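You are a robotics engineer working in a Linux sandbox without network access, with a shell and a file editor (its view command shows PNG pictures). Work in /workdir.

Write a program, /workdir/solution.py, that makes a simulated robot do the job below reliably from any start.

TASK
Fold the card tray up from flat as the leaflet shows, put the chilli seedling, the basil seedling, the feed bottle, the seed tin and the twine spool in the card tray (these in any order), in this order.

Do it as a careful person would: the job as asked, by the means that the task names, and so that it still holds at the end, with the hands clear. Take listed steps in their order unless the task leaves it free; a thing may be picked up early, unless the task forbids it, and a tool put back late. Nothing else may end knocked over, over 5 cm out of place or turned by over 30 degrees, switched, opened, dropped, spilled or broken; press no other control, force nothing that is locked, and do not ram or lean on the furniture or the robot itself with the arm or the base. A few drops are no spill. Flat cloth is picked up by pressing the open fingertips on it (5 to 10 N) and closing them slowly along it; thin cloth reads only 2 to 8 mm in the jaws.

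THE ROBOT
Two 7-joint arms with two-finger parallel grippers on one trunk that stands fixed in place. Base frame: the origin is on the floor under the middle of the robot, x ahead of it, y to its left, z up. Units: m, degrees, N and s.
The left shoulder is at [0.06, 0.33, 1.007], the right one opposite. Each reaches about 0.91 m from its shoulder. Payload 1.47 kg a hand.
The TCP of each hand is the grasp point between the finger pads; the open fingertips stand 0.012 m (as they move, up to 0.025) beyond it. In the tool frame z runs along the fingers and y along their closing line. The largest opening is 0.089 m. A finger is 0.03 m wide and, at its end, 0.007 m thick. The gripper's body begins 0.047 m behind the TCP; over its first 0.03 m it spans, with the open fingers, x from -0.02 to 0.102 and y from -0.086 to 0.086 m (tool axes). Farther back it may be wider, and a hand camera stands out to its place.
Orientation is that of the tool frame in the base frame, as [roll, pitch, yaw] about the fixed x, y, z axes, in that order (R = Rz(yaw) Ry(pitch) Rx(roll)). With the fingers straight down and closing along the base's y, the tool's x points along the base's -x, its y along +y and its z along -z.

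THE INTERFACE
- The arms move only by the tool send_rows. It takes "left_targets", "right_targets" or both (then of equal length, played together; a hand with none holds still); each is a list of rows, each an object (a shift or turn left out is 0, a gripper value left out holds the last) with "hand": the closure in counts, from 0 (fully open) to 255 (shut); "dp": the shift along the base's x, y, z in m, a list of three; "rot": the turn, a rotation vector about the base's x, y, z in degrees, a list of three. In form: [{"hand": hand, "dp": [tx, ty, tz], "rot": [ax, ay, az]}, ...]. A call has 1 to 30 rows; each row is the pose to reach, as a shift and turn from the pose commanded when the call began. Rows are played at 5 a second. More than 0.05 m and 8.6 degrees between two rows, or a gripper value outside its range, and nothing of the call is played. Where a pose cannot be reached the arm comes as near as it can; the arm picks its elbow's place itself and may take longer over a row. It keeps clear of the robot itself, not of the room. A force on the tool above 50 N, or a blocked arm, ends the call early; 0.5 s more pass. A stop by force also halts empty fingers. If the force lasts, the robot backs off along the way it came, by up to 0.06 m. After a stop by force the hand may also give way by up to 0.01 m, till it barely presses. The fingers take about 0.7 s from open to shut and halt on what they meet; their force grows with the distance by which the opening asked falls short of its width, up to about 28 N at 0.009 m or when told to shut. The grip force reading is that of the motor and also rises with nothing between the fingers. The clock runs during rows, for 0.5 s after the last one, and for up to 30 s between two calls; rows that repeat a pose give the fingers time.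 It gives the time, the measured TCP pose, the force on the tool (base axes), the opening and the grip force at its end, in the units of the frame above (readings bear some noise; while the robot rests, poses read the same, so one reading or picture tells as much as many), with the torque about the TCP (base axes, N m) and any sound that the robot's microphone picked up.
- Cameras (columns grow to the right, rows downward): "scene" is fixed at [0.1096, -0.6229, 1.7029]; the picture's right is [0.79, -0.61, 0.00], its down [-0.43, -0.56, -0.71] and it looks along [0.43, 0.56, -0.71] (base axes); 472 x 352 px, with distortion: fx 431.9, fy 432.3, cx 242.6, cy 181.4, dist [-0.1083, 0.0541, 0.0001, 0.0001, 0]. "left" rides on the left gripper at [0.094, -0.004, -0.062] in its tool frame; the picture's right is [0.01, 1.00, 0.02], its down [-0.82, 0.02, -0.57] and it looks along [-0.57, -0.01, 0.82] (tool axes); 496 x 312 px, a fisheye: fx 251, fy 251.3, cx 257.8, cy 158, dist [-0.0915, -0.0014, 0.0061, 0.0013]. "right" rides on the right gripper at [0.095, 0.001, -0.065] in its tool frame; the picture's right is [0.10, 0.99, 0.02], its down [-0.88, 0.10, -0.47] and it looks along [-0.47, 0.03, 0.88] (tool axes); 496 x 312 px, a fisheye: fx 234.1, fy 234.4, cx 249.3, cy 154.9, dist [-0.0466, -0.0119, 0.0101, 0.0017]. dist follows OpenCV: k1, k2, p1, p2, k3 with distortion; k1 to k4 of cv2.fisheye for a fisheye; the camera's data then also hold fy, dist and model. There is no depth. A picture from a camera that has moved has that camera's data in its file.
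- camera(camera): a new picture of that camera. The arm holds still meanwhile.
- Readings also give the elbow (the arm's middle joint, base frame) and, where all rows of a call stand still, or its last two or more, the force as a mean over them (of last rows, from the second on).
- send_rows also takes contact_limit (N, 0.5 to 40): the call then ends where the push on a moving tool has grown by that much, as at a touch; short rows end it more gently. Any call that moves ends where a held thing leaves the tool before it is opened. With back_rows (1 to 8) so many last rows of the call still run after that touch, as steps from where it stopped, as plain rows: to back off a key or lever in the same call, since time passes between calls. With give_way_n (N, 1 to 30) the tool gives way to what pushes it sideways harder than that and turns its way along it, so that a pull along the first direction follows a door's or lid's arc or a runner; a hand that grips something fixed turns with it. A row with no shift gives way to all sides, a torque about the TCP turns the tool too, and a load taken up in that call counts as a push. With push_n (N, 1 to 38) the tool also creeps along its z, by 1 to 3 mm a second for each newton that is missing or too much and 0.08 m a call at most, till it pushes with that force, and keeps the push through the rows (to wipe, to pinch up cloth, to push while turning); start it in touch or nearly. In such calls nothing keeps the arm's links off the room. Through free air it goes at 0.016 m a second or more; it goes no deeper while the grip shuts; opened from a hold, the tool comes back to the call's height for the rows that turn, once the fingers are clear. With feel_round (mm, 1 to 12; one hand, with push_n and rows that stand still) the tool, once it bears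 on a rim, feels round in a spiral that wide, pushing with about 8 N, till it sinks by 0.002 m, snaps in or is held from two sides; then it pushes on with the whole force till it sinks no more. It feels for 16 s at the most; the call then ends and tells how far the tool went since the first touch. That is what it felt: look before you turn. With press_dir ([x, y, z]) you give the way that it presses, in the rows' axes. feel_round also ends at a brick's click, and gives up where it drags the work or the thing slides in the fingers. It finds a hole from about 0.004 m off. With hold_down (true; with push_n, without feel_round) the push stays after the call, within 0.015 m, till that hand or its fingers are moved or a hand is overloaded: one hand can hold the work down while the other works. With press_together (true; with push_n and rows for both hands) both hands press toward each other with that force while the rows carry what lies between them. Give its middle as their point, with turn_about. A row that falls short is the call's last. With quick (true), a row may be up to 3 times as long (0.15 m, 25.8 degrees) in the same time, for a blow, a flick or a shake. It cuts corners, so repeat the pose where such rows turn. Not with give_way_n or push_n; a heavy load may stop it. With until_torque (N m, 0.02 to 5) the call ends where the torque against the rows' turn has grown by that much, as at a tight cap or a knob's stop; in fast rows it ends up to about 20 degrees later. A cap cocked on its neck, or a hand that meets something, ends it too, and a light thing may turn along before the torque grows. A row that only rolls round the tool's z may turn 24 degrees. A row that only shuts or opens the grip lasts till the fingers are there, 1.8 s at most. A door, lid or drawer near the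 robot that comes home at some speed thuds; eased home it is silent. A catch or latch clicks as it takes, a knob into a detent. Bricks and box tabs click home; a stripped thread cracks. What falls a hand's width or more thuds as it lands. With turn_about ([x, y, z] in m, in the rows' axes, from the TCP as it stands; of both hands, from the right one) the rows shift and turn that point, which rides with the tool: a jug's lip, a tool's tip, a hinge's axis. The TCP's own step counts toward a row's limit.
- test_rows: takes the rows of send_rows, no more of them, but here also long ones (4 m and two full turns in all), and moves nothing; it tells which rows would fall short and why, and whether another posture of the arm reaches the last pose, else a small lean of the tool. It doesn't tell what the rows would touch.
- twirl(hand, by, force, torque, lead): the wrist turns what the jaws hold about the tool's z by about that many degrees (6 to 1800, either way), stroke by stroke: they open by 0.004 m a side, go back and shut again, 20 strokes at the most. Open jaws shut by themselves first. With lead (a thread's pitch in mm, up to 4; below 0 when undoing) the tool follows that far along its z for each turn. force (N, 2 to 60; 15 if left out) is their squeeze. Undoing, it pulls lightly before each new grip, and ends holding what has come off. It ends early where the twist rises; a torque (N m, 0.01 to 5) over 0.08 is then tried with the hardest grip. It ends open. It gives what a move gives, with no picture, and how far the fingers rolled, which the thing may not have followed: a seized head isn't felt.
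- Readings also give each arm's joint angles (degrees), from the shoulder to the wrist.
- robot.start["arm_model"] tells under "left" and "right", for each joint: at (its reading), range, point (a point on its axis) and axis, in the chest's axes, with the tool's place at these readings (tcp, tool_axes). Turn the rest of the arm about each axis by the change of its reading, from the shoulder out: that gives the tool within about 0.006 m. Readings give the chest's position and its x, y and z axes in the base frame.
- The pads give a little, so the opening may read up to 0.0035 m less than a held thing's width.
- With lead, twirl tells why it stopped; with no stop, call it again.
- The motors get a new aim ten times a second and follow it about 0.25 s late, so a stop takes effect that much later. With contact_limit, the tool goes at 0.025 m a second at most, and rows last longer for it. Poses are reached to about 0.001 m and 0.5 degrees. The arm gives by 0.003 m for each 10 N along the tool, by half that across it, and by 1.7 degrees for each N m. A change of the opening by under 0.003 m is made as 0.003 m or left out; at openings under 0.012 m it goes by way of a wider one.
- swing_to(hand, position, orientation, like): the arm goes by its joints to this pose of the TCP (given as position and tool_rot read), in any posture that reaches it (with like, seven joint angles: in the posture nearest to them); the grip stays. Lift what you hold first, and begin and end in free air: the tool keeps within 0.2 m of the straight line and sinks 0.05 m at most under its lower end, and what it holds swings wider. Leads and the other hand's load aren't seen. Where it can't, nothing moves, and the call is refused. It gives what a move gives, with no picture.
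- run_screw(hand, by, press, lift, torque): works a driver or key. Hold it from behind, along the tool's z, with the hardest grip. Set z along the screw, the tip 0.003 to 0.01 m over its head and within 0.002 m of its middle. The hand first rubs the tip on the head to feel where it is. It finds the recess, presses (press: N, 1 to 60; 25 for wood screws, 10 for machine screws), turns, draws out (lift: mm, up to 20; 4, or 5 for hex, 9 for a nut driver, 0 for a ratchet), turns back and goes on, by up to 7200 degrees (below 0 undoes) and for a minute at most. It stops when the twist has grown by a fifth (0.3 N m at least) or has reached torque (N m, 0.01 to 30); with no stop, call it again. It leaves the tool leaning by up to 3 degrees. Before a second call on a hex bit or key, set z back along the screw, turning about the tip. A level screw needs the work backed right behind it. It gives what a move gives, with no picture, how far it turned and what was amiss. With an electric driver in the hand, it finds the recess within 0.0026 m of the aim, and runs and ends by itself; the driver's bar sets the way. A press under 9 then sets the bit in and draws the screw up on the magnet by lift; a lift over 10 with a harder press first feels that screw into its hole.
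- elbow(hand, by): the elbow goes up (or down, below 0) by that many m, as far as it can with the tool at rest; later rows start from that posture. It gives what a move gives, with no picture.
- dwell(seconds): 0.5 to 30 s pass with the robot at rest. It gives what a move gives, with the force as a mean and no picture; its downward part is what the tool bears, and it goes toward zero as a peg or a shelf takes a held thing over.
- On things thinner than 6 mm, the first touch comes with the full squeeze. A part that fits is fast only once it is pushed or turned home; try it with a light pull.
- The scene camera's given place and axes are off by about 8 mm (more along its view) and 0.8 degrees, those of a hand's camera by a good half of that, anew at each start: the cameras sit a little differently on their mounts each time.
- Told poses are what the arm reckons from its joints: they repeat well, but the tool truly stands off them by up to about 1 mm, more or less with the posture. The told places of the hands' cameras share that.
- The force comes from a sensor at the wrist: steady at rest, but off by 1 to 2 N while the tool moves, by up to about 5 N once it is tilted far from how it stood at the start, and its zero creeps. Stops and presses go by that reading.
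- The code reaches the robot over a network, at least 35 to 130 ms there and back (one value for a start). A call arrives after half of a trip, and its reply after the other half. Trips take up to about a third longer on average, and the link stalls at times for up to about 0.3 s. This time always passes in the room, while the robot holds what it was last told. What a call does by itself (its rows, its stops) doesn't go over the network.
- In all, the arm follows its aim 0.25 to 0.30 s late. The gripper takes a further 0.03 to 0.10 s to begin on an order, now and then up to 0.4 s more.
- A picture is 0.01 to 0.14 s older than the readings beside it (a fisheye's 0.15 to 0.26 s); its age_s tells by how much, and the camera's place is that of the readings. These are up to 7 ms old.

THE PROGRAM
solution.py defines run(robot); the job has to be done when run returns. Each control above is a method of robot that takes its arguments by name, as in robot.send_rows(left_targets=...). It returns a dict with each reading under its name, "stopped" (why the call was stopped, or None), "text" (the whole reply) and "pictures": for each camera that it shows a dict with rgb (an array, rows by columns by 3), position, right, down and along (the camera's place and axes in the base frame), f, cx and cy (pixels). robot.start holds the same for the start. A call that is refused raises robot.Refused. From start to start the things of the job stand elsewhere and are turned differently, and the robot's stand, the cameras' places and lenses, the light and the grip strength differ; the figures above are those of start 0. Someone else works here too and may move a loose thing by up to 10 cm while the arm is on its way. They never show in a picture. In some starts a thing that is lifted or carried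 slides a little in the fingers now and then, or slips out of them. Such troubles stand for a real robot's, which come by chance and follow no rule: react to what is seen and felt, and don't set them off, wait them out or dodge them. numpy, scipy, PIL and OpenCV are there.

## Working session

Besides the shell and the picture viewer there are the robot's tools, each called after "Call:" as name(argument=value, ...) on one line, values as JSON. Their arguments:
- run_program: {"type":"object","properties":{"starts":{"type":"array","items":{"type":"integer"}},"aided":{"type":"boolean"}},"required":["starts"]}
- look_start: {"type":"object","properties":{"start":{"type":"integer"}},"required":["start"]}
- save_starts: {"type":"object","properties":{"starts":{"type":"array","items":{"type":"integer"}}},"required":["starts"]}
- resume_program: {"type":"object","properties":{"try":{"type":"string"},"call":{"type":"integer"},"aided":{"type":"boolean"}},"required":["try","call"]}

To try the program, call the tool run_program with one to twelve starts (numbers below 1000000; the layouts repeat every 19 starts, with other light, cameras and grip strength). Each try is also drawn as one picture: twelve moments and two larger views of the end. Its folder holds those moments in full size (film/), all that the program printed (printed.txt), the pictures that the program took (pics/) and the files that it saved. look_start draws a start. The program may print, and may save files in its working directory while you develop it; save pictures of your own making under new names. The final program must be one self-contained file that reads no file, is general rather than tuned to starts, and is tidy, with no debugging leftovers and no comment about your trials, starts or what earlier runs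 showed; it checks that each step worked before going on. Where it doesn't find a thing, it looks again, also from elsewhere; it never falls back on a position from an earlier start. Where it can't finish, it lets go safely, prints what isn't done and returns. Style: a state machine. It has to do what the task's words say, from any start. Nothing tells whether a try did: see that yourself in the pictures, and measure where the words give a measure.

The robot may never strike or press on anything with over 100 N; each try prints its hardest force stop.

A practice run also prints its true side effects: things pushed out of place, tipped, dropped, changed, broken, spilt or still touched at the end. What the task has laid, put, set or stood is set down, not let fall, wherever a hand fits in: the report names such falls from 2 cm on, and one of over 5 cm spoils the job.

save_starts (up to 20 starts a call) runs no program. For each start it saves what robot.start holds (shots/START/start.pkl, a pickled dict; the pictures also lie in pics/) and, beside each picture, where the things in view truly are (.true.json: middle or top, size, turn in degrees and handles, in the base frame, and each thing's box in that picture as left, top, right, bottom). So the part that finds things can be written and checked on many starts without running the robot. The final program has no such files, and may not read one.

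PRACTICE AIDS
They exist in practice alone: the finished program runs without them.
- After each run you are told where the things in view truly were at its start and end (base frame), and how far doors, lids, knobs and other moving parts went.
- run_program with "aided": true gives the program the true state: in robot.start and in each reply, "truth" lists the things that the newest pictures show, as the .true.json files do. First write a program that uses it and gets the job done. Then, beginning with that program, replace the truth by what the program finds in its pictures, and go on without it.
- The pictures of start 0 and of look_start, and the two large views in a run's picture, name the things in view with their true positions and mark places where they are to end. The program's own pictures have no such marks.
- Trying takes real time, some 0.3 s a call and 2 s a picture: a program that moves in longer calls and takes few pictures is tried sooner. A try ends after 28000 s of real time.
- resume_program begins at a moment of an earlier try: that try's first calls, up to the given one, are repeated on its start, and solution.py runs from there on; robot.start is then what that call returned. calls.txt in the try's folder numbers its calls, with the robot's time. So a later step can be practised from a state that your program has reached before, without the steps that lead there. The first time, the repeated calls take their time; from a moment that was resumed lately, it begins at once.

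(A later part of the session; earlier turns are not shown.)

```bash
cd /workdir && cat src/50_fold.py
```

```text
# ---------------------------------------------------------------- folding

class Folder:
    """The folding strokes. One hand presses the floor down while the other works."""

    def __init__(self, rig, tray):
        self.rig, self.tray = rig, tray

    def clearance(self):
        """A height for the fingertips above every panel."""
        tray = self.tray
        ajar = any(15 < tray["outer", end] < 78 for end in BOTH)
        return max(tray["z"] + (0.1 if ajar else 0.06), *(outline[:, 2].max() for outline, _ in tray.panels())) + 0.025

    def hold_place(self):
        """How far from the floor's middle, toward its own end, a hand holds."""
        return self.tray["length"] / 2 - 0.062

    def crosswise(self, end, lean):
        """The jaws closing across the tray, the camera and the wrist's lean toward an end."""
        return leaning(upright(self.tray["yaw"] + 90 * end), end * self.tray.axes()[1], lean)

    def stand_back(self, end):
        place = np.array([0.42, 0.13 + 0.35 * end, self.tray["z"] + 0.2])
        if np.linalg.norm(self.rig.arm(end).tip() - place) > 0.01:
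            self.rig.arm(end).travel(place, upright(90 * end), None, place[2])

    def land(self, arm, spot, rot, tolerance=0.004):
        """Bring the shut fingers down on flat card; gives the height of the table under it."""
        above = self.clearance() - self.tray["z"] if self.tray["wall", -1] > 10 else 0.03
        arm.travel(spot + min(above, 0.07) * Z, rot, 0, self.tray["z"] + 0.14)
        table = arm.touch_down(0.08) - FINGER_HALF_WIDTH * abs(rot[2, 0]) - CARD
        if abs(table - self.tray["z"]) > tolerance:
            raise Trouble(f"the {arm.hand} hand did not come down on flat card")
        return table

    def hold(self, end, side):
        """Press the floor down; with a side, stand back from that long wall and brace against a push on it."""
        arm, tray = self.rig.arm(end), self.tray
        self.land(arm, tray.at(-0.025 * side, end * self.hold_place()), self.crosswise(end, 13))
        arm.hold_down(35 if side else 28, 0.33 * side * tray.axes()[0])

    def holds(self, end, side):
        arm = self.rig.arm(end)
        return arm.force()[2] > 12 and apart(arm.tip(), self.tray.at(-0.025 * side, end * self.hold_place())) < 0.016

    def slide(self, by):
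        tray = self.tray
        self.land(self.rig.left, tray.at(), upright(45))
        self.rig.left.drag([1.1 * by], 12)
        tray["x"], tray["y"], _ = tray.at() + by

    def tow(self, by):
        """Move the folded tray by the top of its left end, clear of what stands in it."""
        arm, tray = self.rig.left, self.tray
        arm.travel(*self.lengthwise(1, -0.011, tray["height"] + 0.02, 0, 0.03), tray["z"] + 0.14)
        if arm.shift(-0.03 * Z, step=0.005, contact_limit=3):
            raise Trouble("the fingers met something on their way down to the tray's end")
        arm.go(width=0, step=0.01)
        arm.shift(by, step=0.008)
        arm.follow([(None, None, 0.03), (None, None, None), (arm.aimed_tip() + 0.06 * Z, None, None)], step=0.01)
        tray["x"], tray["y"], _ = tray.at() + by

    def swivel(self, degrees):
        """Turn the tray about the right hand's fingers, by its flat left end."""
        tray = self.tray
        pivot, spot = tray.at(0, -self.hold_place()), tray.at(0, tray["length"] / 2 + 0.075)
        self.land(self.rig.right, pivot, leaning(upright(-90), -Y, 18))
        self.rig.right.hold_down(6)
        self.land(self.rig.left, spot, upright(90))
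        self.rig.left.drag([turn(Z, a) @ (spot - pivot) + pivot - spot for a in np.linspace(0, 1.25 * degrees, 7)[1:]], 15)
        tray["x"], tray["y"], _ = turn(Z, degrees) @ (tray.at() - pivot) + pivot
        tray["yaw"] += degrees

    def lift_edge(self, arm, hinge, out, length, angle, top, force, rot):
        """Raise a panel by the friction of the shut fingers on its free edge; tells whether they felt it come along.

        A flat panel's edge lies level with the fingers' very end, so it is first flexed once:
        that leaves it a little off the table, where the fingers' side gets a firm purchase on it.
        """
        def edge(a):
            return length * (out * cosd(a) + Z * sind(a))

        def arc(first, last):
            return [(arm.aimed_tip() + edge(a) - edge(first), None, None) for a in np.linspace(first, last, 7)[1:]]

        def carried(first, last, push):
            arm.press(-out, push, arc(first, last))
            return arm.force() @ out > 0.3 * push

        def engage():
            if rise < 0.002:
                if arm.touch_down(0.02) > self.tray["z"] + 0.002:
                    raise Trouble("the fingers came down on the card")
                arm.press(-Z, 4, [(None, None, None)] * 2 + [(arm.aimed_tip() - 0.009 * out, None, None)], step=0.002)
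            else:
                arm.go(beside + rise * Z - 0.008 * out, step=0.003)
            loaded = arm.aimed_tip() + arm.give((arm.force() @ out - force) * out)
            arm.press(-out, force, [(loaded, None, None)], rest=4, step=0.003)

        beside, rise = hinge + out * (length * cosd(angle) + FINGER_END + 0.005), length * sind(angle) - 0.008
        arm.travel(beside + max(rise, 0.006) * Z, rot, 0, self.clearance())
        engage()
        if angle < 4:
            if not carried(0, 22, force):
                arm.shift(0.04 * Z)
                return False
            self.rig.call("dwell", seconds=1)
            carried(22, 11, 0.7 * force)
            arm.go(beside + 0.006 * Z, step=0.002)
            engage()
        middle = min(angle + 22, 44)
        lifted = carried(angle, middle, force) and carried(middle, 46, force)
        if lifted:
            arm.follow(arc(46, top))
        arm.shift(0.03 * Z + 0.025 * out, step=0.008)
        return lifted

    def lift_wall(self, side, force):
        tray = self.tray
        w, _, h = tray.measures()
        self.lift_edge(self.rig.left, tray.at(side * w, 0.02 - self.hold_place()), side * tray.axes()[0], h,
                       tray["wall", side], 72, force, self.crosswise(1, 0))

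    def crease_wall(self, side, top, seconds):
        """Bend a raised long wall far over and keep it there, so that it springs back to upright."""
        arm, tray = self.rig.left, self.tray
        w, _, h = tray.measures()
        y, radius = 0.105 - self.hold_place(), h - 0.01

        def point(x, z):
            return tray.at(side * (w + x), y, z), None, None

        def bent(a):
            return point(radius * cosd(a) + CARD / 2 * sind(a) + FINGER_END, CARD / 2 * (1 - cosd(a)) + radius * sind(a))

        arm.travel(point(h + 0.018, 0.01)[0], self.crosswise(1, 0), 0, self.clearance())
        arm.follow([point(0.011 + h * cosd(a), h * sind(a) - 0.018) for a in range(30, 90, 10)]
                   + [bent(a) for a in np.linspace(90, top, 13)], step=0.012)
        arm.go(bent(top)[0] - arm.give(arm.force()))
        self.rig.call("dwell", seconds=seconds)
        arm.follow([bent(a) for a in np.linspace(top, 90, 7)] + [point(0.04, 0.04)], step=0.012)

    def astride(self, side, end, x, y, z, width):
        """The jaws astride a long wall: the outer pad x outside the wall and y beyond the ear's crease."""
        w, l, _ = self.tray.measures()
        return self.tray.at(side * (w + x - width / 2), end * (l - CARD + y), z), self.crosswise(end, 8), width

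    def crease_ear(self, side, end, seconds):
        """Sweep an ear right round against its wall, so that it springs back to a right angle."""
        arm = self.rig.arm(end)

        def point(x, y, width=0.0, z=0.022):
            return self.astride(side, end, x, y, z, width)

        arm.travel(*point(0.06, 0.036, 0.075), self.clearance())
        arm.follow([point(x, y, 0.042) for x, y in ((0, 0.042), (-0.015, 0.046), (-0.028, 0.04), (-0.04, 0.015), (-0.042, -0.008))]
                   + [point(-0.031, -0.027, 0.03), point(-0.014, -0.032)], step=0.012)
        self.rig.call("dwell", seconds=seconds)
        arm.follow([point(-0.031, -0.027), point(-0.04, -0.01), point(-0.038, 0.024), point(-0.038, 0.024, z=0.08)], step=0.012)

    def square_wall(self, side, end):
        """Set a long wall just short of upright: any farther in, it would catch the inner walls' sides."""
        arm = self.rig.arm(end)

        def point(x, width, z=0.04):
            return self.astride(side, end, x, -0.027, z, width)

        arm.travel(*point(0.025, 0.04), self.clearance())
        arm.follow([point(0.0045, 0.005), point(0.0045, 0.005)], step=0.004)
        arm.follow([point(0.016, 0.03), point(0.016, 0.03, 0.08)], step=0.01)

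    def lengthwise(self, end, u, z, lean, width):
        """The jaws closing along the tray: the outer pad's end u inside an end's crease, the wrist leaning out."""
        tray = self.tray
        return (tray.at(0, end * (tray["length"] / 2 - u - width / 2 * cosd(lean)), z + width / 2 * sind(lean)),
                leaning(upright(tray["yaw"]), end * tray.axes()[1], lean), width)

    def lift_flap(self, end, force):
        """Bend an end's inner wall up a little, so that a finger fits under it."""
        tray = self.tray
        _, l, h = tray.measures()
        return self.lift_edge(self.rig.arm(end), tray.at(0, end * (l + h + 0.0015)), end * tray.axes()[1], h + 0.0045,
                              max(0, tray["top", end] + tray["inner", end] - 8), 58, force, upright(tray["yaw"]))

    def raise_end(self, end):
        """Pinch the lifted inner wall and draw the end wall upright by it."""
        arm, h = self.rig.arm(end), self.tray["height"]
        outer, inner, depth = h + 0.0015, h + 0.0045, 0.024

        def grip(wall, flap, lean, width):
            return self.lengthwise(end, depth * sind(lean) - outer * cosd(wall) - inner * cosd(flap) - CARD / 2,
                                   outer * sind(wall) + inner * sind(flap) - depth * cosd(lean), lean, width)

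        arm.travel(*self.lengthwise(end, -outer - inner, 0.006, 30, 0.05), self.clearance())
        arm.follow([grip(3, 32, 30, 0.045), grip(8, 45, 30, 0.035), grip(14, 55, 30, 0.02), grip(18, 60, 30, 0),
                    (None, None, None)], step=0.007)
        if not 0.001 < arm.read("width") < 0.007:
            raise Trouble("the jaws missed the inner wall")
        arm.follow([grip(a, max(a, 60), 90 - max(a, 60), 0) for a in range(24, 91, 6)])
        arm.follow([self.lengthwise(end, -0.055, 0.1, 0, 0.05), self.lengthwise(end, -0.055, 0.14, 0, 0.05)], step=0.01)

    def crease_top(self, end):
        """Push an end that has sprung open upright again, and press the narrow strip on its top level."""
        arm, h = self.rig.arm(end), self.tray["height"]
        arc = [self.lengthwise(end, -(h + 0.005) * cosd(a) - FINGER_END, CARD / 2 + (h + 0.005) * sind(a), 0, 0)
               for a in range(22, 93, 10)]
        arm.travel(*arc[0], self.clearance())
        arm.follow(arc, step=0.006)
        for force in (12, 24, 33):
            arm.go(self.lengthwise(end, 0.003, h + 0.001, 0, 0)[0] + arm.give(-force * Z), step=0.003)
        self.rig.call("dwell", seconds=6)
        arm.relax()
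        arm.follow(arc[::-1], step=0.006)

    def roll_end(self, end, recrease):
        """Wipe the inner wall over the ears and down inside."""
        arm, h = self.rig.arm(end), self.tray["height"]

        def outer(u, z, lean, width):
            return self.lengthwise(end, u, z, lean, width)

        def inner(u, z, lean, width):
            return outer(u - width * cosd(lean), z - width * sind(lean), lean, width)

        if self.tray["top", end] + self.tray["inner", end] < 50:
            arm.travel(*inner(-0.11, 0.055, 0, 0), self.clearance())
            arm.follow([inner(-0.055, 0.065, 15, 0), inner(-0.025, h + 0.018, 25, 0)], step=0.01)
            wipe = [inner(0.018 * sind(a) - 0.002, h + 0.002 + 0.018 * cosd(a), 25, 0.024) for a in range(0, 111, 22)]
        else:
            if recrease:
                self.crease_top(end)
            # The hand leans and opens only as it comes in, which keeps it off the things beside the tray.
            arm.travel(*outer(-0.075, 0.014, 10, 0), self.clearance())
            arm.follow([outer(-0.05, 0.02, 28, 0.02), outer(-0.025, 0.03, 38, 0.05), outer(-0.002, h - 0.015, 40, 0.07)], step=0.008)
            wipe = [outer(-0.002, h - 0.012, 40, 0.03)]
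        arm.follow(wipe + [outer(-0.002, h - 0.02, 12, 0.024), outer(-0.002, h - 0.028, 0, 0.024)], step=0.004)
        self.rig.arm(-end).relax()
        # The fingers come up before they open: a loaded fingertip would stick to the card and buckle.
        arm.follow([outer(-0.003, h - 0.006, 0, width) for width in (0.024, 0.042)], step=0.004)
        self.pinch_end(end)

    def pinch_end(self, end):
        """From astride an end, squeeze its two walls together until the tabs stand over their slots.

        The tray jerks as the tabs snap past the floor, so the other hand stops pressing first.
        """
        arm, h = self.rig.arm(end), self.tray["height"]
        arm.go(*self.lengthwise(end, -0.003, 0.011, 0, 0.042), step=0.004)
        for _ in range(3):
            self.rig.arm(-end).relax()
            arm.follow([self.lengthwise(end, -0.002, 0.011, 0, 0.026), self.lengthwise(end, -0.002, 0.016, 0, 0.01)], step=0.004)
            arm.go(width=0)
            thickness = arm.read("width")
            arm.go(width=0.03, step=0.015)
            if thickness < TOP_STRIP + CARD + 0.0003:
                break
        arm.go(*self.lengthwise(end, -0.012, h + 0.03, 0, 0.03), step=0.015)

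    def lock_end(self, end, pinch):
        """Press on an end wall's top to drive its tabs home."""
        arm, h = self.rig.arm(end), self.tray["height"]
        if pinch:
            arm.travel(*self.lengthwise(end, -0.005, h + 0.01, 0, 0.042), self.clearance())
            self.pinch_end(end)
        arm.travel(*self.lengthwise(end, 0.005, h + 0.014, 0, 0), self.clearance())
        arm.touch_down(0.02)
        for force in (12, 23):
            arm.go(arm.tip() + arm.give(-force * Z), step=0.003)
        arm.relax()
```

```bash
cd /workdir && cat src/60_pack.py src/70_job.py
```

```text
# ---------------------------------------------------------------- packing

SIDE_GRIP = 0.007  # how far above its grip height a thing is held when the fingers lie across it
LEAST_GAP = -0.004  # the hand's outline is reckoned a little too wide, so it may overlap a neighbour by this much


class Packer:
    """Moves the things with the right hand."""

    def __init__(self, rig, eyes, tray):
        self.arm, self.eyes, self.tray = rig.right, eyes, tray
        self.doubted = None  # a thing that a close view missed: finding it there once more settles that it is there

    @staticmethod
    def orientation(azimuth, lean=12):
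        """The wrist leans away from the camera, which lifts the camera and lengthens the reach."""
        rot = upright(azimuth)
        return leaning(rot, -rot[:, 0], lean)

    @staticmethod
    def posts(things):
        """The things as upright posts: x, y, top and radius."""
        for kind, top, _, _, heading in things:
            if heading is None:
                yield [*(top + (kind.height - kind.top) * Z), kind.width / 2]
            else:
                for along in np.linspace(-1, 1, 3) * (kind.height / 2 - kind.width / 3):
                    yield [*(top + along * upright(heading)[:, 0] + kind.width / 2 * Z), kind.width / 2]

    def obstacles(self, things):
        """The things and the tray's walls as posts."""
        tray = self.tray
        w, l, h = tray.measures()
        corners = np.array([(-w, -l + 0.008), (w, -l + 0.008), (w, l - 0.008), (-w, l - 0.008)])
        rim = np.linspace(corners, np.roll(corners, -1, 0), 25).reshape(-1, 2)
        return np.array([[*tray.at(x, y, h + CARD), 0.002] for x, y in rim] + list(self.posts(things)))

    @staticmethod
    def room(tip, azimuth, width, posts):
        """The least gap between the posts and the hand's fingers, knuckles, links and camera."""
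        x, y, depth = ((posts[:, :3] - tip) @ upright(azimuth)).T
        gaps = []
        for back, front, side, bottom in ((-0.023, 0.015, width / 2 + 0.011, 0), (-0.03, 0.012, width / 2 + 0.025, 0.042),
                                          (-0.04, 0.007, width / 2 + 0.05, 0.06), (0, 0.11, 0.05, 0.074)):
            level = np.hypot(x - x.clip(back, front), y - y.clip(-side, side)) - posts[:, 3]
            gaps.append(np.maximum(level, bottom + depth).min())
        return min(gaps)

    def best_pose(self, tip, width, azimuths, others, lean=12):
        """The gap that the roomiest reachable azimuth leaves round the hand, and the hand's orientation there."""
        posts = self.obstacles(others)
        ranked = sorted(((min(self.room(tip, a, width, posts), 0.015) - abs(a) * 1e-5, a) for a in azimuths), reverse=True)
        for gap, azimuth in ranked:
            if all(self.arm.model.reaches(tip + up * Z, self.orientation(azimuth, lean), 0.005) for up in (0, 0.11)):
                return gap, self.orientation(azimuth, lean)
        return -1.0, None

    def grip_point(self, thing):
        kind, table = thing.kind, self.tray["z"]
        if thing.heading is not None:
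            return thing.top + (kind.grip_height + SIDE_GRIP - kind.height / 2) * upright(thing.heading)[:, 0] - 0.009 * Z
        return np.r_[thing.top[:2], np.clip(thing.top[2] - kind.top, table, table + BOARD) + kind.grip_height]

    def grasp(self, thing, things):
        """A lying thing is taken straight from above, with the camera toward its top."""
        tip, others = self.grip_point(thing), besides(thing, things)
        if thing.heading is None:
            return self.best_pose(tip, thing.kind.width + 0.016, range(-90, 91, 10), others)
        return self.best_pose(tip, thing.kind.width + 0.016, [self.arm.model.azimuth(tip, upright(thing.heading), 165)], others, 0)

    def carrying_height(self, kind):
        return self.tray["z"] + 0.105 + kind.grip_height

    def feels(self):
        """Whether the jaws bear on something. The reading is noisy, so a close call takes several."""
        force, readings = 0.45, []
        while not readings or len(readings) < 6 and abs(np.mean(readings) - force) < 0.5 / math.sqrt(len(readings)):
            readings.append(self.arm.rig.call("dwell", seconds=0.5)["right_finger_force"])
        return np.mean(readings) > force

    def close_on(self, kind):
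        """Feel for a thing's width and close a little beyond it, for a thin pot stands no more."""
        def bears_at(width):
            self.arm.go(width=width + 0.0056)  # the jaws make no fine steps, so each opening is reached from a wider one
            self.arm.go(width=width)
            return self.feels()

        self.arm.carrying = True
        for width in np.arange(kind.width + 0.002, 0.027, -0.0015):
            if bears_at(width) and bears_at(width - 0.002):
                break

    def move_held(self, kind, tip, rot=None, **options):
        """Move a held thing, and feel whether it is still there whenever the arm stops. Tells whether it met something."""
        for _ in range(5):
            stopped = self.arm.go(tip, rot, **options)
            loose = "left the tool" in self.arm.rig.reply["text"]
            if not self.feels():
                self.release(kind)
                raise Trouble(f"the {kind.name} is not in the jaws")
            if not loose:
                return bool(stopped)
        raise Trouble(f"the arm keeps stopping with the {kind.name} in hand")

    def release(self, kind):
        self.arm.carrying = False
        self.arm.go(width=kind.width + 0.008, step=0.005)
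        self.arm.go(np.r_[self.arm.aimed_tip()[:2], self.tray["z"] + 0.12], step=0.015)

    def pick(self, thing, things):
        """Check from just above that the thing is still there, close on it gently and lift it."""
        arm, kind = self.arm, thing.kind
        tip, (gap, rot) = self.grip_point(thing), self.grasp(thing, things)
        if gap < LEAST_GAP:
            raise Trouble(f"there is no way to grip the {kind.name}")
        hover = np.r_[tip[:2], self.tray["z"] + 0.108]
        arm.travel(hover, rot, kind.width + 0.016, hover[2] + 0.02)
        confirmed = thing.heading is not None or self.doubted is not None and apart(self.doubted.top, thing.top) < 0.004
        if not confirmed and match_at([self.eyes.snap(arm)], thing, 2) < 0.5 * thing.match:
            self.doubted = thing
            raise Trouble(f"the {kind.name} does not seem to be where it was")
        arm.go(tip, step=0.005, contact_limit=3)
        if arm.tip()[2] > tip[2] + 0.004:
            raise Trouble(f"the fingers met something on their way down to the {kind.name}")
        self.close_on(kind)
        self.move_held(kind, tip + 0.02 * Z, step=0.005)
        self.move_held(kind, np.r_[tip[:2], self.carrying_height(kind)], step=0.015)

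    def free_place(self, kind, things):
        """Where and how to set a thing down.

        Tall things go toward the left end and back corners are filled first, so that the wrist leans over
        low things or none. The middle comes last.
        """
        tray, own_end = self.tray, 1 if kind.height > 0.06 else -1
        w, l, _ = tray.measures()
        corners = [[(side * (w - 0.033), end * max(0.047, l - 0.06))] for end in (own_end, -own_end) for side in (1, -1)]
        anywhere = itertools.product(np.linspace(0.03 - w, w - 0.03, 5), np.linspace(0.04 - l, l - 0.04, 9))
        for places in (*corners, [(0, 0.003)], anywhere):
            tips = [tray.at(x, y, CARD + kind.grip_height) for x, y in places]
            options = [(*self.best_pose(tip, kind.width + 0.008, tray["yaw"] + np.arange(-75, 91, 15), things), tip)
                       for tip in tips if all(apart(tip, post) > 0.043 for post in self.posts(things))]
            gap, rot, tip = max(options, key=lambda option: option[0], default=(-1.0, None, None))
            if gap > -0.003:
                return tip, rot
        raise Trouble(f"there is no room in the tray for the {kind.name}")

    def carry(self, kind, tip, rot):
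        """Bring the held thing over a place."""
        self.move_held(kind, np.r_[tip[:2], self.carrying_height(kind)], rot, step=0.02)

    def set_down(self, kind, tip):
        """Lower the held thing until it stands, and let go."""
        touched = self.move_held(kind, tip + 0.022 * Z, step=0.004, contact_limit=1.5)
        for _ in range(1 if touched else 2):  # a single early touch may be the sensor's noise
            if self.arm.tip()[2] > tip[2] + 0.004:
                self.move_held(kind, tip - 0.007 * Z, step=0.002, contact_limit=1.5)
        if self.arm.tip()[2] > tip[2] + 0.018:
            self.carry(kind, tip, None)
            raise Trouble(f"something is in the way of the {kind.name}")
        self.arm.relax()
        self.release(kind)

    def put_back(self, thing, things):
        self.carry(thing.kind, self.grip_point(thing), self.grasp(thing, things)[1])
        self.set_down(thing.kind, self.grip_point(thing))

    def stand_up(self, kind, spot, azimuths):
        """Bring the hand as near level as the table allows, and set a thing that was lying on its foot."""
        arm, tip, high = self.arm, spot + (kind.grip_height + SIDE_GRIP) * Z, spot + 0.17 * Z
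        for azimuth in azimuths:
            rot = self.orientation(azimuth, 75)
            if all(arm.model.reaches(point, rot, 0) for point in (tip, high)):
                self.move_held(kind, high, self.orientation(azimuth), step=0.02)
                arm.swing(high, rot)
                try:
                    self.set_down(kind, tip)
                finally:
                    arm.go(high)
                    arm.swing(high, upright(azimuth))
                return
        raise Trouble(f"the arm cannot stand the {kind.name} up")


# ---------------------------------------------------------------- the state machine

# Working places for the tray's middle: how far behind the mat's front edge, and how far from the nearest thing.
WALLS_PLACE, RIGHT_END_PLACE, PACKING_PLACE = (0.14, 0.28), (0.11, 0.355), (0.1, 0.195)


class State(enum.Enum):
    FIND_BLANK = "finding the blank"
    MEASURE = "measuring the blank"
    FIND_TRAY = "finding the tray again"
    FIND_THINGS = "finding the things"
    SLIDE = "sliding the tray into reach"
    SWIVEL = "turning the tray square"
    HOLD = "holding the tray down"
    LIFT_WALL = "lifting a long wall"
    CREASE_WALL = "creasing a long wall"
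    FOLD_EAR = "folding an ear in"
    SQUARE_WALL = "setting a long wall upright"
    LIFT_FLAP = "lifting an inner wall"
    RAISE_END = "raising an end wall"
    ROLL_END = "rolling an inner wall in"
    LOCK_END = "pressing the tabs home"
    PICK = "picking a thing up"
    STAND_UP = "standing a toppled thing up"
    PUT = "putting a thing in the tray"
    DONE = "done"


# These come again for one step after another, so their tries are counted afresh for each.
PREPARATIONS = (State.FIND_TRAY, State.SLIDE, State.SWIVEL, State.HOLD)
MOST_TRIES = 8


def end_shapes(end, outers, bends):
    """Crease angles of an end, from its outer wall's angle and the whole bend of the two creases beyond."""
    return [{("outer", end): outer, ("top", end): min(bend, 10 + bend / 2, 88), ("inner", end): bend - min(bend, 10 + bend / 2, 88)}
            for outer in outers for bend in bends]


class Job:
    """Each state is a method that does one step, looks at what came of it and returns the next state with its arguments."""

    def __init__(self, robot):
        self.rig, self.tray = Rig(robot), Tray(table=0.74)
        self.eyes, self.folder = Eyes(self.rig), Folder(self.rig, self.tray)
        self.packer = Packer(self.rig, self.eyes, self.tray)
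        self.mat_edge, self.mat_yaw, self.nearest_thing = None, 0.0, 0.0
        self.locked, self.place, self.flap_lifted = set(), None, False
        self.loose, self.in_hand, self.count = [], None, 0
        self.contents = []  # what was last seen or set in the tray, in the tray's own frame
        self.visits = collections.Counter()
        self.mishaps = Trouble, robot.Refused, ValueError  # the last where a picture shows too little to fit anything to

    def run(self, step=(State.FIND_BLANK,)):
        while step[0] is not State.DONE and self.visits[step] < MOST_TRIES:
            if step[0] not in PREPARATIONS:
                self.visits = collections.Counter({key: n for key, n in self.visits.items() if key[0] not in PREPARATIONS})
            self.visits[step] += 1
            try:
                step = getattr(self, step[0].name.lower())(*step[1:])
            except self.mishaps as trouble:
                print(f"While {step[0].value}: {trouble}")
                step = self.recover(step)
        self.finish(step[0])

    def recover(self, step):
        """Get the hands out of the way and choose the state that looks afresh."""
        self.hands_clear()
        if step[0] in (State.FIND_BLANK, State.MEASURE):
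            return (State.FIND_BLANK,)
        if step[0] in (State.FIND_THINGS, State.PICK, State.STAND_UP):
            return self.next_move() if self.locked else step
        return (State.FIND_TRAY,)

    def hands_clear(self):
        """Let go of any card and draw both hands back, the one that holds the tray down last."""
        for arm in sorted((self.rig.left, self.rig.right), key=lambda arm: arm.force()[2]):
            with contextlib.suppress(*self.mishaps):
                if arm.read("width") > arm.opening + 0.0015 and not arm.carrying:
                    arm.go(width=arm.read("width") + 0.02)
                self.folder.stand_back(arm.end)

    def finish(self, state):
        if self.rig.right.carrying:
            with contextlib.suppress(*self.mishaps):
                self.packer.put_back(self.in_hand, self.things())
        self.hands_clear()
        if state is not State.DONE:
            print(f"Gave up while {state.value}.")
        print("The tray is folded." if len(self.locked) == 2 else "Not done: the tray is not fully folded.")
        for kind in KINDS:
            standing = sum(thing.kind is kind and thing.heading is None and thing.match > 0 for thing in self.contents)
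            verdict = "Done" if standing >= kind.count else "Not done"
            print(f"{verdict}: {kind.name}, {standing} of {kind.count} seen standing in the tray.")

    # ---- what comes next

    def rolled(self, end):
        return self.tray["outer", end] > 78 and self.tray["top", end] + self.tray["inner", end] > 150

    def ajar(self, end):
        return bool(self.tray["outer", end] > 15 and not self.rolled(end))

    def next_fold(self):
        """The first step of the leaflet that the tray still lacks."""
        tray = self.tray
        for side in BOTH:
            if max(tray["ear", side, end] for end in BOTH) < 45 and tray["wall", side] < 66:
                return State.LIFT_WALL if tray["wall", side] < 24 else State.CREASE_WALL, side
        for end, side in itertools.product((1, -1), BOTH):
            if tray["ear", side, end] < 70:
                return State.FOLD_EAR, side, end
< truncated lines 297-328 >
...((State.LIFT_FLAP, -1), (State.RAISE_END, -1)):
            return RIGHT_END_PLACE
        in_reach = self.rig.right.model.reaches(self.tray.at(0, 0.02 - self.tray["length"] / 2), upright(0), 0.03)
        return self.place if self.place and in_reach and step[0] in (State.ROLL_END, State.LOCK_END) else WALLS_PLACE

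    def way_to(self, place):
        """The shift that brings the right hand's hold on the tray to where it belongs at a working place."""
        depth, gap = place
        ahead, left, _ = turn(Z, self.mat_yaw).T
        goal = self.by_mat(depth, self.nearest_thing + gap)
        goal += ahead * np.clip(0.43 - goal[0], 0, 0.175 - depth)
        return (goal - self.folder.hold_place() * left - self.tray.at(0, -self.folder.hold_place())) * [1, 1, 0]

    def misplaced(self, place):
        """The step that the tray needs to lie at a working place; once it has been there, it may drift a little."""
        tray, settled = self.tray, place == self.place
        if np.linalg.norm(self.way_to(place)) > (0.028 if settled else 0.014 + 0.003 * self.visits[State.SLIDE, place]):
            return State.SLIDE, place
        askew = 14 if settled or tray["wall", -1] > 10 else 5 + 1.5 * self.visits[State.SWIVEL,]
        if abs(tray["yaw"] - self.mat_yaw) > askew and tray["outer", 1] + tray["top", 1] < 10:
            return (State.SWIVEL,)
        self.place = place
        return None

    def inside(self, thing):
        return (np.abs(self.tray.local(thing.top)[:2]) < self.tray.measures()[:2]).all()

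    def note(self, things):
        self.loose = [thing for thing in things if not self.inside(thing)]
        self.contents = [thing._replace(top=self.tray.local(thing.top)) for thing in things if self.inside(thing)]

    def packed(self):
        return [thing._replace(top=self.tray.at(*thing.top)) for thing in self.contents]

    def things(self):
        return self.loose + self.packed()

    def waiting(self):
        """The things still to pack. One that has toppled into the tray is taken out again, if the hand fits."""
        toppled = [thing for thing in self.packed() if thing.heading is not None and self.visits[State.PICK, self.count] < 3]
        return self.loose + [thing for thing in toppled if self.packer.grasp(thing, self.things())[0] >= LEAST_GAP]

    # ---- looking

    def observe(self, end, azimuth, offset=0.12):
        """Look at the tray from over one end, and bring its place and the creases there up to date."""
        tray, before = self.tray, dict(self.tray.values)
        lowest = 60 if self.visits[State.SQUARE_WALL, 1, -1] else 0
        choices = [[{("wall", side): a} for a in range(lowest, 121, 3)] for side in BOTH]
        if end not in self.locked:
            if self.visits[State.LIFT_FLAP, end]:
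                choices.append(end_shapes(end, range(0, 71, 10), (0, 6, 11, 16, 22, 30, 45, 60))
                               + end_shapes(end, range(0, 91, 10), range(80, 181, 20)))
            choices += [[{("ear", side, end): a} for a in range(-60, 151, 5)]
                        for side in BOTH if tray["outer", end] < 20 and tray["wall", side] > 60]
        for retry, (azimuth, height) in enumerate(((azimuth, 0.18), (20, 0.25), (70, 0.3))):
            whole = retry or not offset
            view = self.eyes.look(self.rig.arm(end), tray.at(0, end * offset), self.mat_yaw + end * azimuth, height)
            if whole:
                search_tray(view, tray, 0.14, range(-30, 31, 5))
            for reaches in ((10, 5), (4, 3)):
                fit_tray([view], tray, self.unknowns(end, whole), reaches=reaches)
                for shapes in choices:
                    choose_shape([view], tray, shapes)
                if self.ajar(end) and not whole:
                    tray["y"] = before["y"]
            if fit_tray([view], tray, self.unknowns(end, whole), reaches=(8,) * self.ajar(end) + (4, 3)) > 0.7:
                return
            tray.values.update(before)
        raise Trouble("the tray does not look as it should")

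    def unknowns(self, end, whole):
        """What a view from over an end can tell. An end wall that stands ajar hides where the floor ends."""
        creases = tuple((crease, each) for each in BOTH if self.ajar(each) for crease in ("outer", "top", "inner"))
        return (PLACE if whole or not self.ajar(end) else ("x", "yaw")) + creases

    def find_blank(self):
        tray, left = self.tray, self.rig.left
        if self.visits[State.FIND_BLANK,] == 1:
            left.swing(np.array([0.45, 0.28, 1.04]), upright(90))
            self.rig.right.swing(np.array([0.42, -0.25, 1.0]), upright(-90))
        for x, y, azimuth in ((0.45, 0.22, 90), (0.55, 0.2, 0), (0.45, 0.05, 60), (0.45, 0.38, 30)):
            tray.values.update(Tray(tray["z"]).values, x=x + 0.05, y=y)
            view = self.eyes.look(left, np.array([x, y, tray["z"]]), azimuth, 0.3)
            if (search_tray(view, tray, 0.3, range(-84, 91, 6), (0.95, 1.05)) > 0.25
                    and fit_tray([view], tray, PLACE + SIZE, [view.mount], (14, 8, 4, 3)) > 0.7):
                return (State.MEASURE,)
            view.mount[:] = 0
        raise Trouble("the blank is not to be seen")

    def measure(self):
        """Feel the table's height, then fit the blank's size and both cameras' mounts to views from all round."""
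        tray, views = self.tray, []
        tray["z"] = self.folder.land(self.rig.left, tray.at(), upright(45), tolerance=0.025)
        for end in (1, -1):
            self.folder.stand_back(-end)
            looks = [(0.1, -80, 0.2), (0.08, 0, 0.15), (0.1, 90, 0.18)] + [(-0.03, 90, 0.3), (0, 0, 0.28)] * (end > 0)
            views += [self.eyes.look(self.rig.arm(end), tray.at() + end * y * Y, end * azimuth, height)
                      for y, azimuth, height in looks]
        if fit_tray(views, tray, PLACE + SIZE, list(self.eyes.mounts.values()), (18, 12, 8, 4, 3)) < 0.85:
            raise Trouble("the views of the blank do not agree")
        self.mat_edge, self.mat_yaw = find_mat(views[3:5], tray)
        return State.FIND_THINGS, None

    def find_tray(self):
        self.hands_clear()
        for end in (1, -1)[:1 if self.locked else 2]:
            self.observe(end, 0, offset=0.06 * (end not in self.locked))
            self.folder.stand_back(end)
        return self.next_step()

    def look_round(self, centre):
        ahead = turn(Z, self.mat_yaw)[:, 0]
        return [self.eyes.look(self.rig.right, centre + x * ahead, self.mat_yaw + azimuth, 0.21)
                for x, azimuth in ((0.05, -90), (0, 0), (-0.05, 90))]

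    def by_mat(self, depth, left):
        """A place on the table, behind and to the left of the middle of the mat's front edge."""
        return self.mat_edge + turn(Z, self.mat_yaw) @ [depth, left, 0]

    def with_toppled(self, things, surveys):
        """Look closely wherever a missing thing seems to lie on its side, and add those that do."""
        def lacks(kind):
            return sum(thing.kind is kind for thing in things) < kind.count

        for kind in filter(lacks, KINDS):
            hints = [hint for views, centre in surveys for hint in find_lying(views, kind, centre, 0.16)]
            known = [thing.top for thing in things]
            for hint in sorted(hints, key=lambda hint: -hint.match):
                if lacks(kind) and len(known) < 9 and all(apart(hint.top, place) > 0.028 for place in known):
                    known.append(hint.top)
                    place = np.r_[hint.top[:2], self.tray["z"]]
                    views = self.look_round(place)
                    lying = match_lying(views, kind, place, 5)
                    if lying.match > 0.32:
                        lying = toward_leaves(views, lying) if kind is SEEDLING else lying
                        things = distinct(things + [lying._replace(match=0.22)])
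        return things

    def find_things(self, count):
        """See that what was set into the tray stands there, and look for the rest."""
        self.folder.stand_back(1)
        tray, packing = self.tray, self.visits[State.PICK, 0]
        things, surveys = [], []
        if packing:
            views = self.look_round(tray.at())
            if fit_tray(views, tray, PLACE, reaches=(10, 6)) < 0.7 and self.visits[State.FIND_THINGS, count] % 2:
                return (State.FIND_TRAY,)
            surveys.append((views, tray.at()))
            standing = [thing for thing in self.packed() if thing.heading is None and stands_in_tray(views, tray, thing)]
            things = distinct([thing._replace(match=max(thing.match, 0.1)) for thing in standing] + find_things(views, tray.at(), 0.16))
        for place in ((0.18, -0.28), (0.18, -0.16), (0.18, -0.4), (0.3, -0.28)):
            if len(things) < 5 or packing and len(surveys) == 1 and count < 5:
                surveys.append((self.look_round(self.by_mat(*place)), self.by_mat(*place)))
                things = distinct(things + find_things(*surveys[-1], 0.24))
        if packing and len(things) < 5:
            things = distinct(self.with_toppled(things, surveys) + find_crowns(surveys[0][0], tray)
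                              + [thing._replace(match=0) for thing in self.packed()])
        self.note(things)
        if not self.waiting():
            if len(things) < 5:
                raise Trouble("not all five things are to be seen")
            return (State.DONE,)
        if len(self.locked) == 2:
            return State.PICK, count
        self.nearest_thing = max((thing.top - self.mat_edge) @ turn(Z, self.mat_yaw)[:, 1] for thing in things)
        return self.next_step()

    # ---- laying the tray out

    def slide(self, place):
        self.place = None
        self.folder.stand_back(-1)
        move = self.folder.tow if len(self.locked) == 2 else self.folder.slide
        move(self.way_to(place))
        self.observe(1, 20, offset=0)
        return self.next_step()

    def swivel(self):
        self.folder.stand_back(1)
        self.folder.swivel(self.mat_yaw - self.tray["yaw"])
        self.folder.stand_back(-1)
        self.observe(1, 20, offset=0)
        return self.next_step()

    def hold(self, end, side):
        if abs(self.tray.local(self.rig.arm(-end).tip())[1]) < 0.1:
            self.folder.stand_back(-end)
        self.folder.hold(end, side)
        self.observe(-end, 90)
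        return self.next_step()

    # ---- folding

    def lift_wall(self, side):
        self.folder.lift_wall(side, 14 if self.visits[State.LIFT_WALL, side] % 2 else 15.5)
        self.tray["wall", side] = 36
        self.observe(1, 90)
        return self.next_step()

    def crease_wall(self, side):
        self.folder.crease_wall(side, 160, 5 * self.visits[State.CREASE_WALL, side])
        self.tray.values.update({("wall", side): 81, ("ear", side, -1): -35, ("ear", side, 1): -35})
        self.observe(1, 90)
        return self.next_step()

    def fold_ear(self, side, end):
        self.folder.crease_ear(side, end, self.visits[State.FOLD_EAR, side, end])
        self.tray["ear", side, end] = 90
        self.observe(end, 90)
        return self.next_step()

    def square_wall(self, side, end):
        self.folder.square_wall(side, end)
        self.tray["wall", side] = 90
        self.observe(end, 0, offset=0.14)
        return self.next_step()

    def lift_flap(self, end):
        self.flap_lifted = self.folder.lift_flap(end, 9 + self.visits[State.LIFT_FLAP, end])
        self.tray["top", end] = 16 * self.flap_lifted
        self.observe(end, 0, offset=0.14)
        return self.next_step()

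    def raise_end(self, end):
        self.flap_lifted = False
        self.folder.raise_end(end)
        self.tray["outer", end] = 40
        self.observe(end, 0, offset=0.14)
        return self.next_step()

    def roll_end(self, end):
        self.rig.clicks = 0
        self.folder.roll_end(end, recrease=self.visits[State.ROLL_END, end] % 2)
        self.tray.values.update(end_shapes(end, [90], [180])[0])
        self.observe(end, 0, offset=0.14)
        return self.next_step()

    def lock_end(self, end):
        """An end is locked once both tabs have clicked. Without that it is pinched and pressed several times more."""
        tries = self.visits[State.LOCK_END, end]
        self.folder.lock_end(end, pinch=tries > 1)
        self.observe(end, 0, offset=0.14)
        if self.rolled(end) and tries + 2 * self.rig.clicks >= 4:
            if self.rig.clicks < 2:
                print(f"The {self.rig.arm(end).hand} end looks closed, but not both of its tabs were heard to click.")
            self.tray.values.update(end_shapes(end, [90], [180])[0])
            self.locked.add(end)
        return self.next_step()

    # ---- packing

    def watch_tray(self):
        self.eyes.point(self.rig.left, self.tray.at(0, 0.24), self.tray["yaw"] + 90, 0.26)

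    def pick(self, count):
        """Of the things with room round them, take toppled ones first, then those for the far end, and the bottle last."""
        def rank(thing):
            haste = 0.003 if thing.heading is not None else {SEEDLING: 0.001, BOTTLE: -0.006}.get(thing.kind, 0)
            return min(self.packer.grasp(thing, self.things())[0], 0.004) + haste

        self.in_hand = max(self.waiting(), key=rank)
        self.watch_tray()
        self.packer.pick(self.in_hand, self.things())
        self.note(besides(self.in_hand, self.things()))
        return self.next_move()

    def stand_up(self, count):
        """Stand the thing on the bare table to the right of the others. From there it is picked up as they are."""
        spots = [self.by_mat(depth, -0.43) for depth in (0.13, 0.07, 0.17)]
        spot = max(spots, key=lambda spot: min([0.08] + [apart(spot, thing.top) for thing in self.loose]))
        self.packer.stand_up(self.in_hand.kind, spot, self.mat_yaw + np.array([90, 105, 75]))
        return State.FIND_THINGS, count

    def put(self, count):
        """Carry the thing over a free place, see that the tray is still under it, and set it down."""
        tray, thing = self.tray, self.in_hand
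        tip, rot = self.packer.free_place(thing.kind, self.packed())
        self.watch_tray()
        self.packer.carry(thing.kind, tip, rot)
        if self.visits[State.PUT, count] % 2:  # every other try comes straight from a full view of the tray
            seen = copy.deepcopy(tray)
            if fit_tray([self.eyes.snap(self.rig.left)], seen, PLACE, reaches=(5,)) < 0.7 or apart(seen.at(), tray.at()) > 0.008:
                return (State.FIND_TRAY,)
        thing = thing._replace(top=tray.local(tip + thing.top - self.packer.grip_point(thing)))
        self.contents.append(thing._replace(match=0))  # the place is taken: by this thing, or by whatever stops it
        self.packer.set_down(thing.kind, tip)
        self.contents[-1] = thing._replace(match=1)
        self.count += 1
        return State.FIND_THINGS, self.count


def run(robot):
    Job(robot).run()
```

```bash
cd /workdir && sed -n 100,150p src/70_job.py; cat src/40_eyes.py src/35_things.py
```

```text
    def ajar(self, end):
        return bool(self.tray["outer", end] > 15 and not self.rolled(end))

    def next_fold(self):
        """The first step of the leaflet that the tray still lacks."""
        tray = self.tray
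        for side in BOTH:
            if max(tray["ear", side, end] for end in BOTH) < 45 and tray["wall", side] < 66:
                return State.LIFT_WALL if tray["wall", side] < 24 else State.CREASE_WALL, side
        for end, side in itertools.product((1, -1), BOTH):
            if tray["ear", side, end] < 70:
                return State.FOLD_EAR, side, end
        end = 1 if -1 in self.locked else -1
        if self.rolled(end):
            return State.LOCK_END, end
        for side in BOTH:
            if self.visits[State.SQUARE_WALL, side, end] < self.visits[State.ROLL_END, end] + (end < 0):
                return State.SQUARE_WALL, side, end
        if self.ajar(end):
            return State.ROLL_END, end
        return State.RAISE_END if self.flap_lifted else State.LIFT_FLAP, end

    def next_move(self):
        """What packing needs next. Where a thing is hard to find or to grip, the tray is drawn out of the way."""
        if not self.rig.right.carrying:
            step = State.FIND_THINGS, self.count
            return self.misplaced(WALLS_PLACE if self.visits[step] > 1 else PACKING_PLACE) or step
        if self.in_hand.heading is not None:
            return State.STAND_UP, self.count
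        return self.misplaced(PACKING_PLACE) or (State.PUT, self.count)

    def next_step(self):
        """The next fold or pick, or first what it needs: the tray in the right place and a hand holding it."""
        if len(self.locked) == 2:
            return self.next_move()
        step = self.next_fold()
        if step[0] is State.LOCK_END:
            return self.misplaced(self.place_for(step)) or step
        holder, side = (-1, step[1]) if step[0] in (State.LIFT_WALL, State.CREASE_WALL) else (-step[-1], 0)
        return self.misplaced(self.place_for(step)) or (step if self.folder.holds(holder, side) else (State.HOLD, holder, side))

    def place_for(self, step):
        """The right end needs more room while it lies flat. It is finished there if the right arm reaches it."""
        if step in ((State.LIFT_FLAP, -1), (State.RAISE_END, -1)):
            return RIGHT_END_PLACE
        in_reach = self.rig.right.model.reaches(self.tray.at(0, 0.02 - self.tray["length"] / 2), upright(0), 0.03)
        return self.place if self.place and in_reach and step[0] in (State.ROLL_END, State.LOCK_END) else WALLS_PLACE

    def way_to(self, place):
        """The shift that brings the right hand's hold on the tray to where it belongs at a working place."""
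class Eyes:
    """Takes pictures with the hands' cameras."""

    def __init__(self, rig):
        self.rig = rig
        self.mounts = {hand: np.zeros(6) for hand in HANDS}

    def snap(self, arm):
        self.rig.call("dwell", seconds=0.5)
        view = View(self.rig.call("camera", camera=arm.hand)["pictures"][arm.hand], self.mounts[arm.hand])
        for each in (self.rig.left, self.rig.right):
            pos, rot = each.tcp()
            for corners in hand_boxes(each.read("width"))[:4 if each is arm else None]:
                view.hide(pos + corners @ rot.T)
        return view

    def look(self, arm, target, azimuth, height):
        self.point(arm, target, azimuth, height)
        return self.snap(arm)

    @staticmethod
    def point(arm, target, azimuth, height):
        """Aim a camera at a place, with the open fingers some height above it and clear of the line of sight."""
        rot = upright(azimuth)
        tip = target + height * Z + (0.4 * height - 0.06) * rot[:, 0]
        for _ in range(12):
            if arm.model.reaches(tip, rot):
                break
            tip = tip + 0.02 * unit((arm.model.shoulder - tip) * [1, 1, 0])
        arm.travel(tip, rot, OPEN, over=target[2] + 0.14)
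        arm.unwind()


# ---------------------------------------------------------------- the things

BOARD = 0.008
CROWN = 0.028  # how far a seedling's leaves are above its pot
FINE_STEP = 0.00125
TINTS = np.float32([[1 / 3, 1, -0.5], [1 / 3, 0, 1], [1 / 3, -1, -0.5]])
# Each kind's round top (height, radius, radius of a hole, colour as brightness, warmth and greenness), how many
# there are, their whole height and width, and the fingertips' height over their foot.
Kind = collections.namedtuple("Kind", "name top radius hole colour count height width grip_height")
TIN = Kind("seed tin", 0.041, 0.0195, 0, (0.57, 0.0, 0.0), 1, 0.044, 0.040, 0.021)
BOTTLE = Kind("feed bottle", 0.077, 0.0103, 0, (-0.03, -0.14, 0.48), 1, 0.08, 0.035, 0.026)
SEEDLING = Kind("seedling", 0.035, 0.018, 0, (-0.55, 0.35, 0.1), 2, 0.08, 0.038, 0.018)
SPOOL = Kind("twine spool", 0.049, 0.0175, 0.0053, (0.0, 0.34, 0.0), 1, 0.052, 0.038, 0.02)
KINDS = (TIN, BOTTLE, SEEDLING, SPOOL)
# Each kind's side: its colour, and its shape as cylinders (from, to, radius) along its axis, the coloured one first.
SIDES = {TIN: ((-0.15, 1.0, -0.28), ((0, 0.033, 0.0195), (0.033, 0.043, 0.02))),
         BOTTLE: ((0.8, 0.0, 0.0), ((0, 0.055, 0.0172), (0.065, 0.078, 0.0103))),
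         SEEDLING: ((0.15, 0.25, 0.2), ((0, 0.036, 0.0178), (0.042, 0.062, 0.0015))),
         SPOOL: ((0.0, 0.63, 0.1), ((0, 0.05, 0.0178),))}
# A standing thing's place is the middle of its top. A lying thing's is the middle of its axis, which points along its heading.
Thing = collections.namedtuple("Thing", "kind top radius match heading", defaults=[None])


def level_maps(view, grid, colour):
    """A view on a level grid: its edges, as complex numbers with twice their angle, and its likeness to a colour."""
    pixels = view.project(grid)
    logs, clear = sample(view.logs, pixels), sample(view.clear, pixels) > 0.99
    slope = (cv2.Sobel(logs, cv2.CV_32F, 0, 1) + 1j * cv2.Sobel(logs, cv2.CV_32F, 1, 0)) / 8
    unlike = (np.minimum((logs - view.exposure) @ TINTS, [np.inf, 1, np.inf]) - colour) / [0.35, 0.22, 0.2]
    return clear * (slope ** 2).sum(2) / ((np.abs(slope) ** 2).sum(2) + 0.03 ** 2), clear * np.exp(-0.5 * (unlike ** 2).sum(2))


def top_matches(views, kind, grid, radii):
    """For each radius, how well each point of a level grid suits the middle of a thing's top."""
    maps = [level_maps(view, grid, kind.colour) for view in views]
    edges = np.mean([[edge, edge ** 2 / (np.abs(edge) + 1e-6)] for edge, _ in maps], axis=0)
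    coloured = np.mean([likeness for _, likeness in maps], axis=0)
    offsets = level_grid(np.zeros(3), 0.025, FINE_STEP) @ [1, 1j, 0]

    def roundness(radius):
        ring = np.maximum(0, 1 - np.abs(np.abs(offsets) - radius) / FINE_STEP)
        kernels = [ring / ring.sum() * np.exp(order * 1j * np.angle(offsets)) for order in (2, 4)]
        return sum(cv2.filter2D(part(edge), -1, part(kernel))
                   for edge, kernel in zip(edges, kernels) for part in (np.real, np.imag)) / 2

    disc = np.abs(offsets) < 0.8 * kind.radius
    likeness = np.minimum(1, 2.5 * cv2.filter2D(coloured, -1, disc / disc.sum()))
    rims = np.array([roundness(radius) for radius in radii])
    return likeness * ((rims + roundness(kind.hole)) / 2 if kind.hole else rims)


def find_things(views, centre, reach):
    """The things that stand upright within reach of a place on the table."""
    grid, peaks = level_grid(centre, reach, FINE_STEP), []
    for kind in KINDS:
        heights, radii = np.arange(0.88 * kind.top, 1.1 * kind.top + BOARD, 0.003), kind.radius * np.linspace(0.87, 1.13, 6)
        matches = np.array([top_matches(views, kind, grid + z * Z, radii) for z in heights])
        best = matches.max((0, 1))
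        for row, column in np.argwhere((best == ndimage.maximum_filter(best, 21)) & (best > 0.25)):
            z, r = np.unravel_index(matches[..., row, column].argmax(), matches.shape[:2])
            peaks.append(Thing(kind, grid[row, column] + heights[z] * Z, radii[r], best[row, column]))
    return [thing for thing in distinct(peaks) if thing.match > 0.45  # a lying pot can pass for a faint upright one
            or match_lying(views, thing.kind, np.r_[thing.top[:2], centre[2]], 15).match < 0.85 * thing.match]


def side_templates(kind, middle, heading, eye, half):
    """The edges and the coloured side of a lying thing, as an eye sees them against the level of its axis."""
    along = upright(heading)[:, 0]
    across, angles = unit(np.cross(along, eye - middle)), np.linspace(0, 180, 7)[:, None]
    rim = cosd(angles) * across + sind(angles) * np.cross(across, along)
    edges, side = np.zeros((2 * half + 1, 2 * half + 1, 2), np.float32), np.zeros((2 * half + 1, 2 * half + 1), np.float32)
    for first, last, radius in SIDES[kind][1]:
        loop = middle - kind.height / 2 * along + np.vstack([first * along + radius * rim, last * along + radius * rim[::-1]])
        cells = (cast(loop, eye, middle[2]) - middle)[:, 1::-1] / FINE_STEP + half
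        for a, b in zip(cells, np.roll(cells, -1, 0)):
            edge = -np.exp(2j * np.angle((b - a) @ [1j, 1]))
            cv2.line(edges, a.round().astype(int).tolist(), b.round().astype(int).tolist(), (edge.real, edge.imag))
        cv2.fillPoly(side, [cells.round().astype(np.int32)], -1 if first else 1)
    return edges / np.float32(max(1, edges.any(2).sum())), side / np.float32(max(1, (side > 0).sum()))


def match_lying(views, kind, centre, step):
    """The best match, in steps of some degrees, for a thing that lies within 4 cm of a place on the table."""
    half, middle = 52, centre + (kind.width / 2 + CARD) * Z
    grid = level_grid(middle, 0.04 + half * FINE_STEP, FINE_STEP)
    maps = [level_maps(view, grid, SIDES[kind][0]) for view in views]
    maps = [(np.float32(np.dstack([edge.real, edge.imag])), np.float32(likeness)) for edge, likeness in maps]
    best = Thing(kind, middle, kind.radius, 0.0, 0)
    if cv2.blur(np.mean([likeness for _, likeness in maps], axis=0), (17, 17))[30:-30, 30:-30].max() > 0.15:
        for heading in range(0, 360, step):
            outlined, coloured = np.mean([[cv2.matchTemplate(image, template, cv2.TM_CCORR)
                                           for image, template in zip(images, side_templates(kind, middle, heading, view.eye(), half))]
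                                          for view, images in zip(views, maps)], axis=0)
            matches = outlined * np.minimum(1, 3 * coloured)
            row, column = np.unravel_index(matches.argmax(), matches.shape)
            if matches[row, column] > best.match:
                best = Thing(kind, grid[row + half, column + half], kind.radius, matches[row, column], heading)
    return best


def find_lying(views, kind, centre, reach):
    """Where things of a kind may lie toppled within reach of a place on the table."""
    found = [match_lying(views, kind, place, 15) for place in level_grid(centre, reach, 0.08).reshape(-1, 3)]
    return [thing for thing in found if thing.match > 0.2]


def toward_leaves(views, seedling):
    """A lying pot looks alike from both ends: its top is the end beyond which the colour is more mottled."""
    def mottle(place):
        return np.mean([sample(view.logs @ TINTS[:, 2], view.project(level_grid(place, 0.016, FINE_STEP))).std() for view in views])

    along = upright(seedling.heading)[:, 0]
    pot, stem = seedling.top - (SEEDLING.height - SEEDLING.top) / 2 * along, (SEEDLING.top / 2 + CROWN) * along
    if mottle(pot + stem) > mottle(pot - stem):
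        return seedling
    return seedling._replace(top=2 * pot - seedling.top, heading=seedling.heading + 180)


def besides(thing, things):
    return [other for other in things if apart(other.top, thing.top) > 0.015]


def distinct(candidates):
    """The best matches: no two at one place, and no more of a kind than there are."""
    things = []
    for candidate in sorted(candidates, key=lambda thing: -thing.match):
        if (sum(thing.kind is candidate.kind for thing in things) < candidate.kind.count
                and all(apart(thing.top, candidate.top) > 0.028 for thing in things)):
            things.append(candidate)
    return things


def match_at(views, thing, cells):
    """How well a thing's top suits the views within some grid cells of its place."""
    grids = [level_grid(thing.top + dz * Z, (24 + cells) * FINE_STEP, FINE_STEP) for dz in (-0.004, -0.002, 0, 0.002)]
    radii = thing.radius * np.linspace(0.9, 1.1, 5)
    return max(top_matches(views, thing.kind, grid, radii)[:, 24:-24, 24:-24].max() for grid in grids)


def leafiness(views, tray, grid):
    """Round each point of a level grid over the tray, the share that is not coloured like the card."""
    unlike = []
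    for view in views:
        greenness = view.logs @ TINTS[:, 2]
        unlike.append(np.abs(sample(greenness, view.project(grid)) - np.median(greenness[view.card(tray)])))
    return cv2.blur(np.float32(np.median(unlike, axis=0) > 0.07), (19, 19))


def find_crowns(views, tray):
    """Where leaves stand at a seedling's height over the tray's floor."""
    grid = level_grid(tray.at(z=CARD + SEEDLING.top + CROWN), 0.12, FINE_STEP)
    within = (np.abs((grid - tray.at()) @ tray.axes()[:2].T) + 0.02 < tray.measures()[:2]).all(2)
    leafy = leafiness(views, tray, grid) * within
    return [Thing(SEEDLING, crown - CROWN * Z, SEEDLING.radius, 0.2)
            for crown in grid[(leafy == ndimage.maximum_filter(leafy, 31)) & (leafy > 0.65)]]


def stands_in_tray(views, tray, thing):
    """Whether a thing stands upright where it was set. A pot is as brown as the card, so a seedling is told by its leaves."""
    if thing.kind is not SEEDLING:
        return match_at(views, thing, 8) > 0.25
    return leafiness(views, tray, level_grid(thing.top + CROWN * Z, 9 * FINE_STEP, FINE_STEP))[9, 9] > 0.45
```

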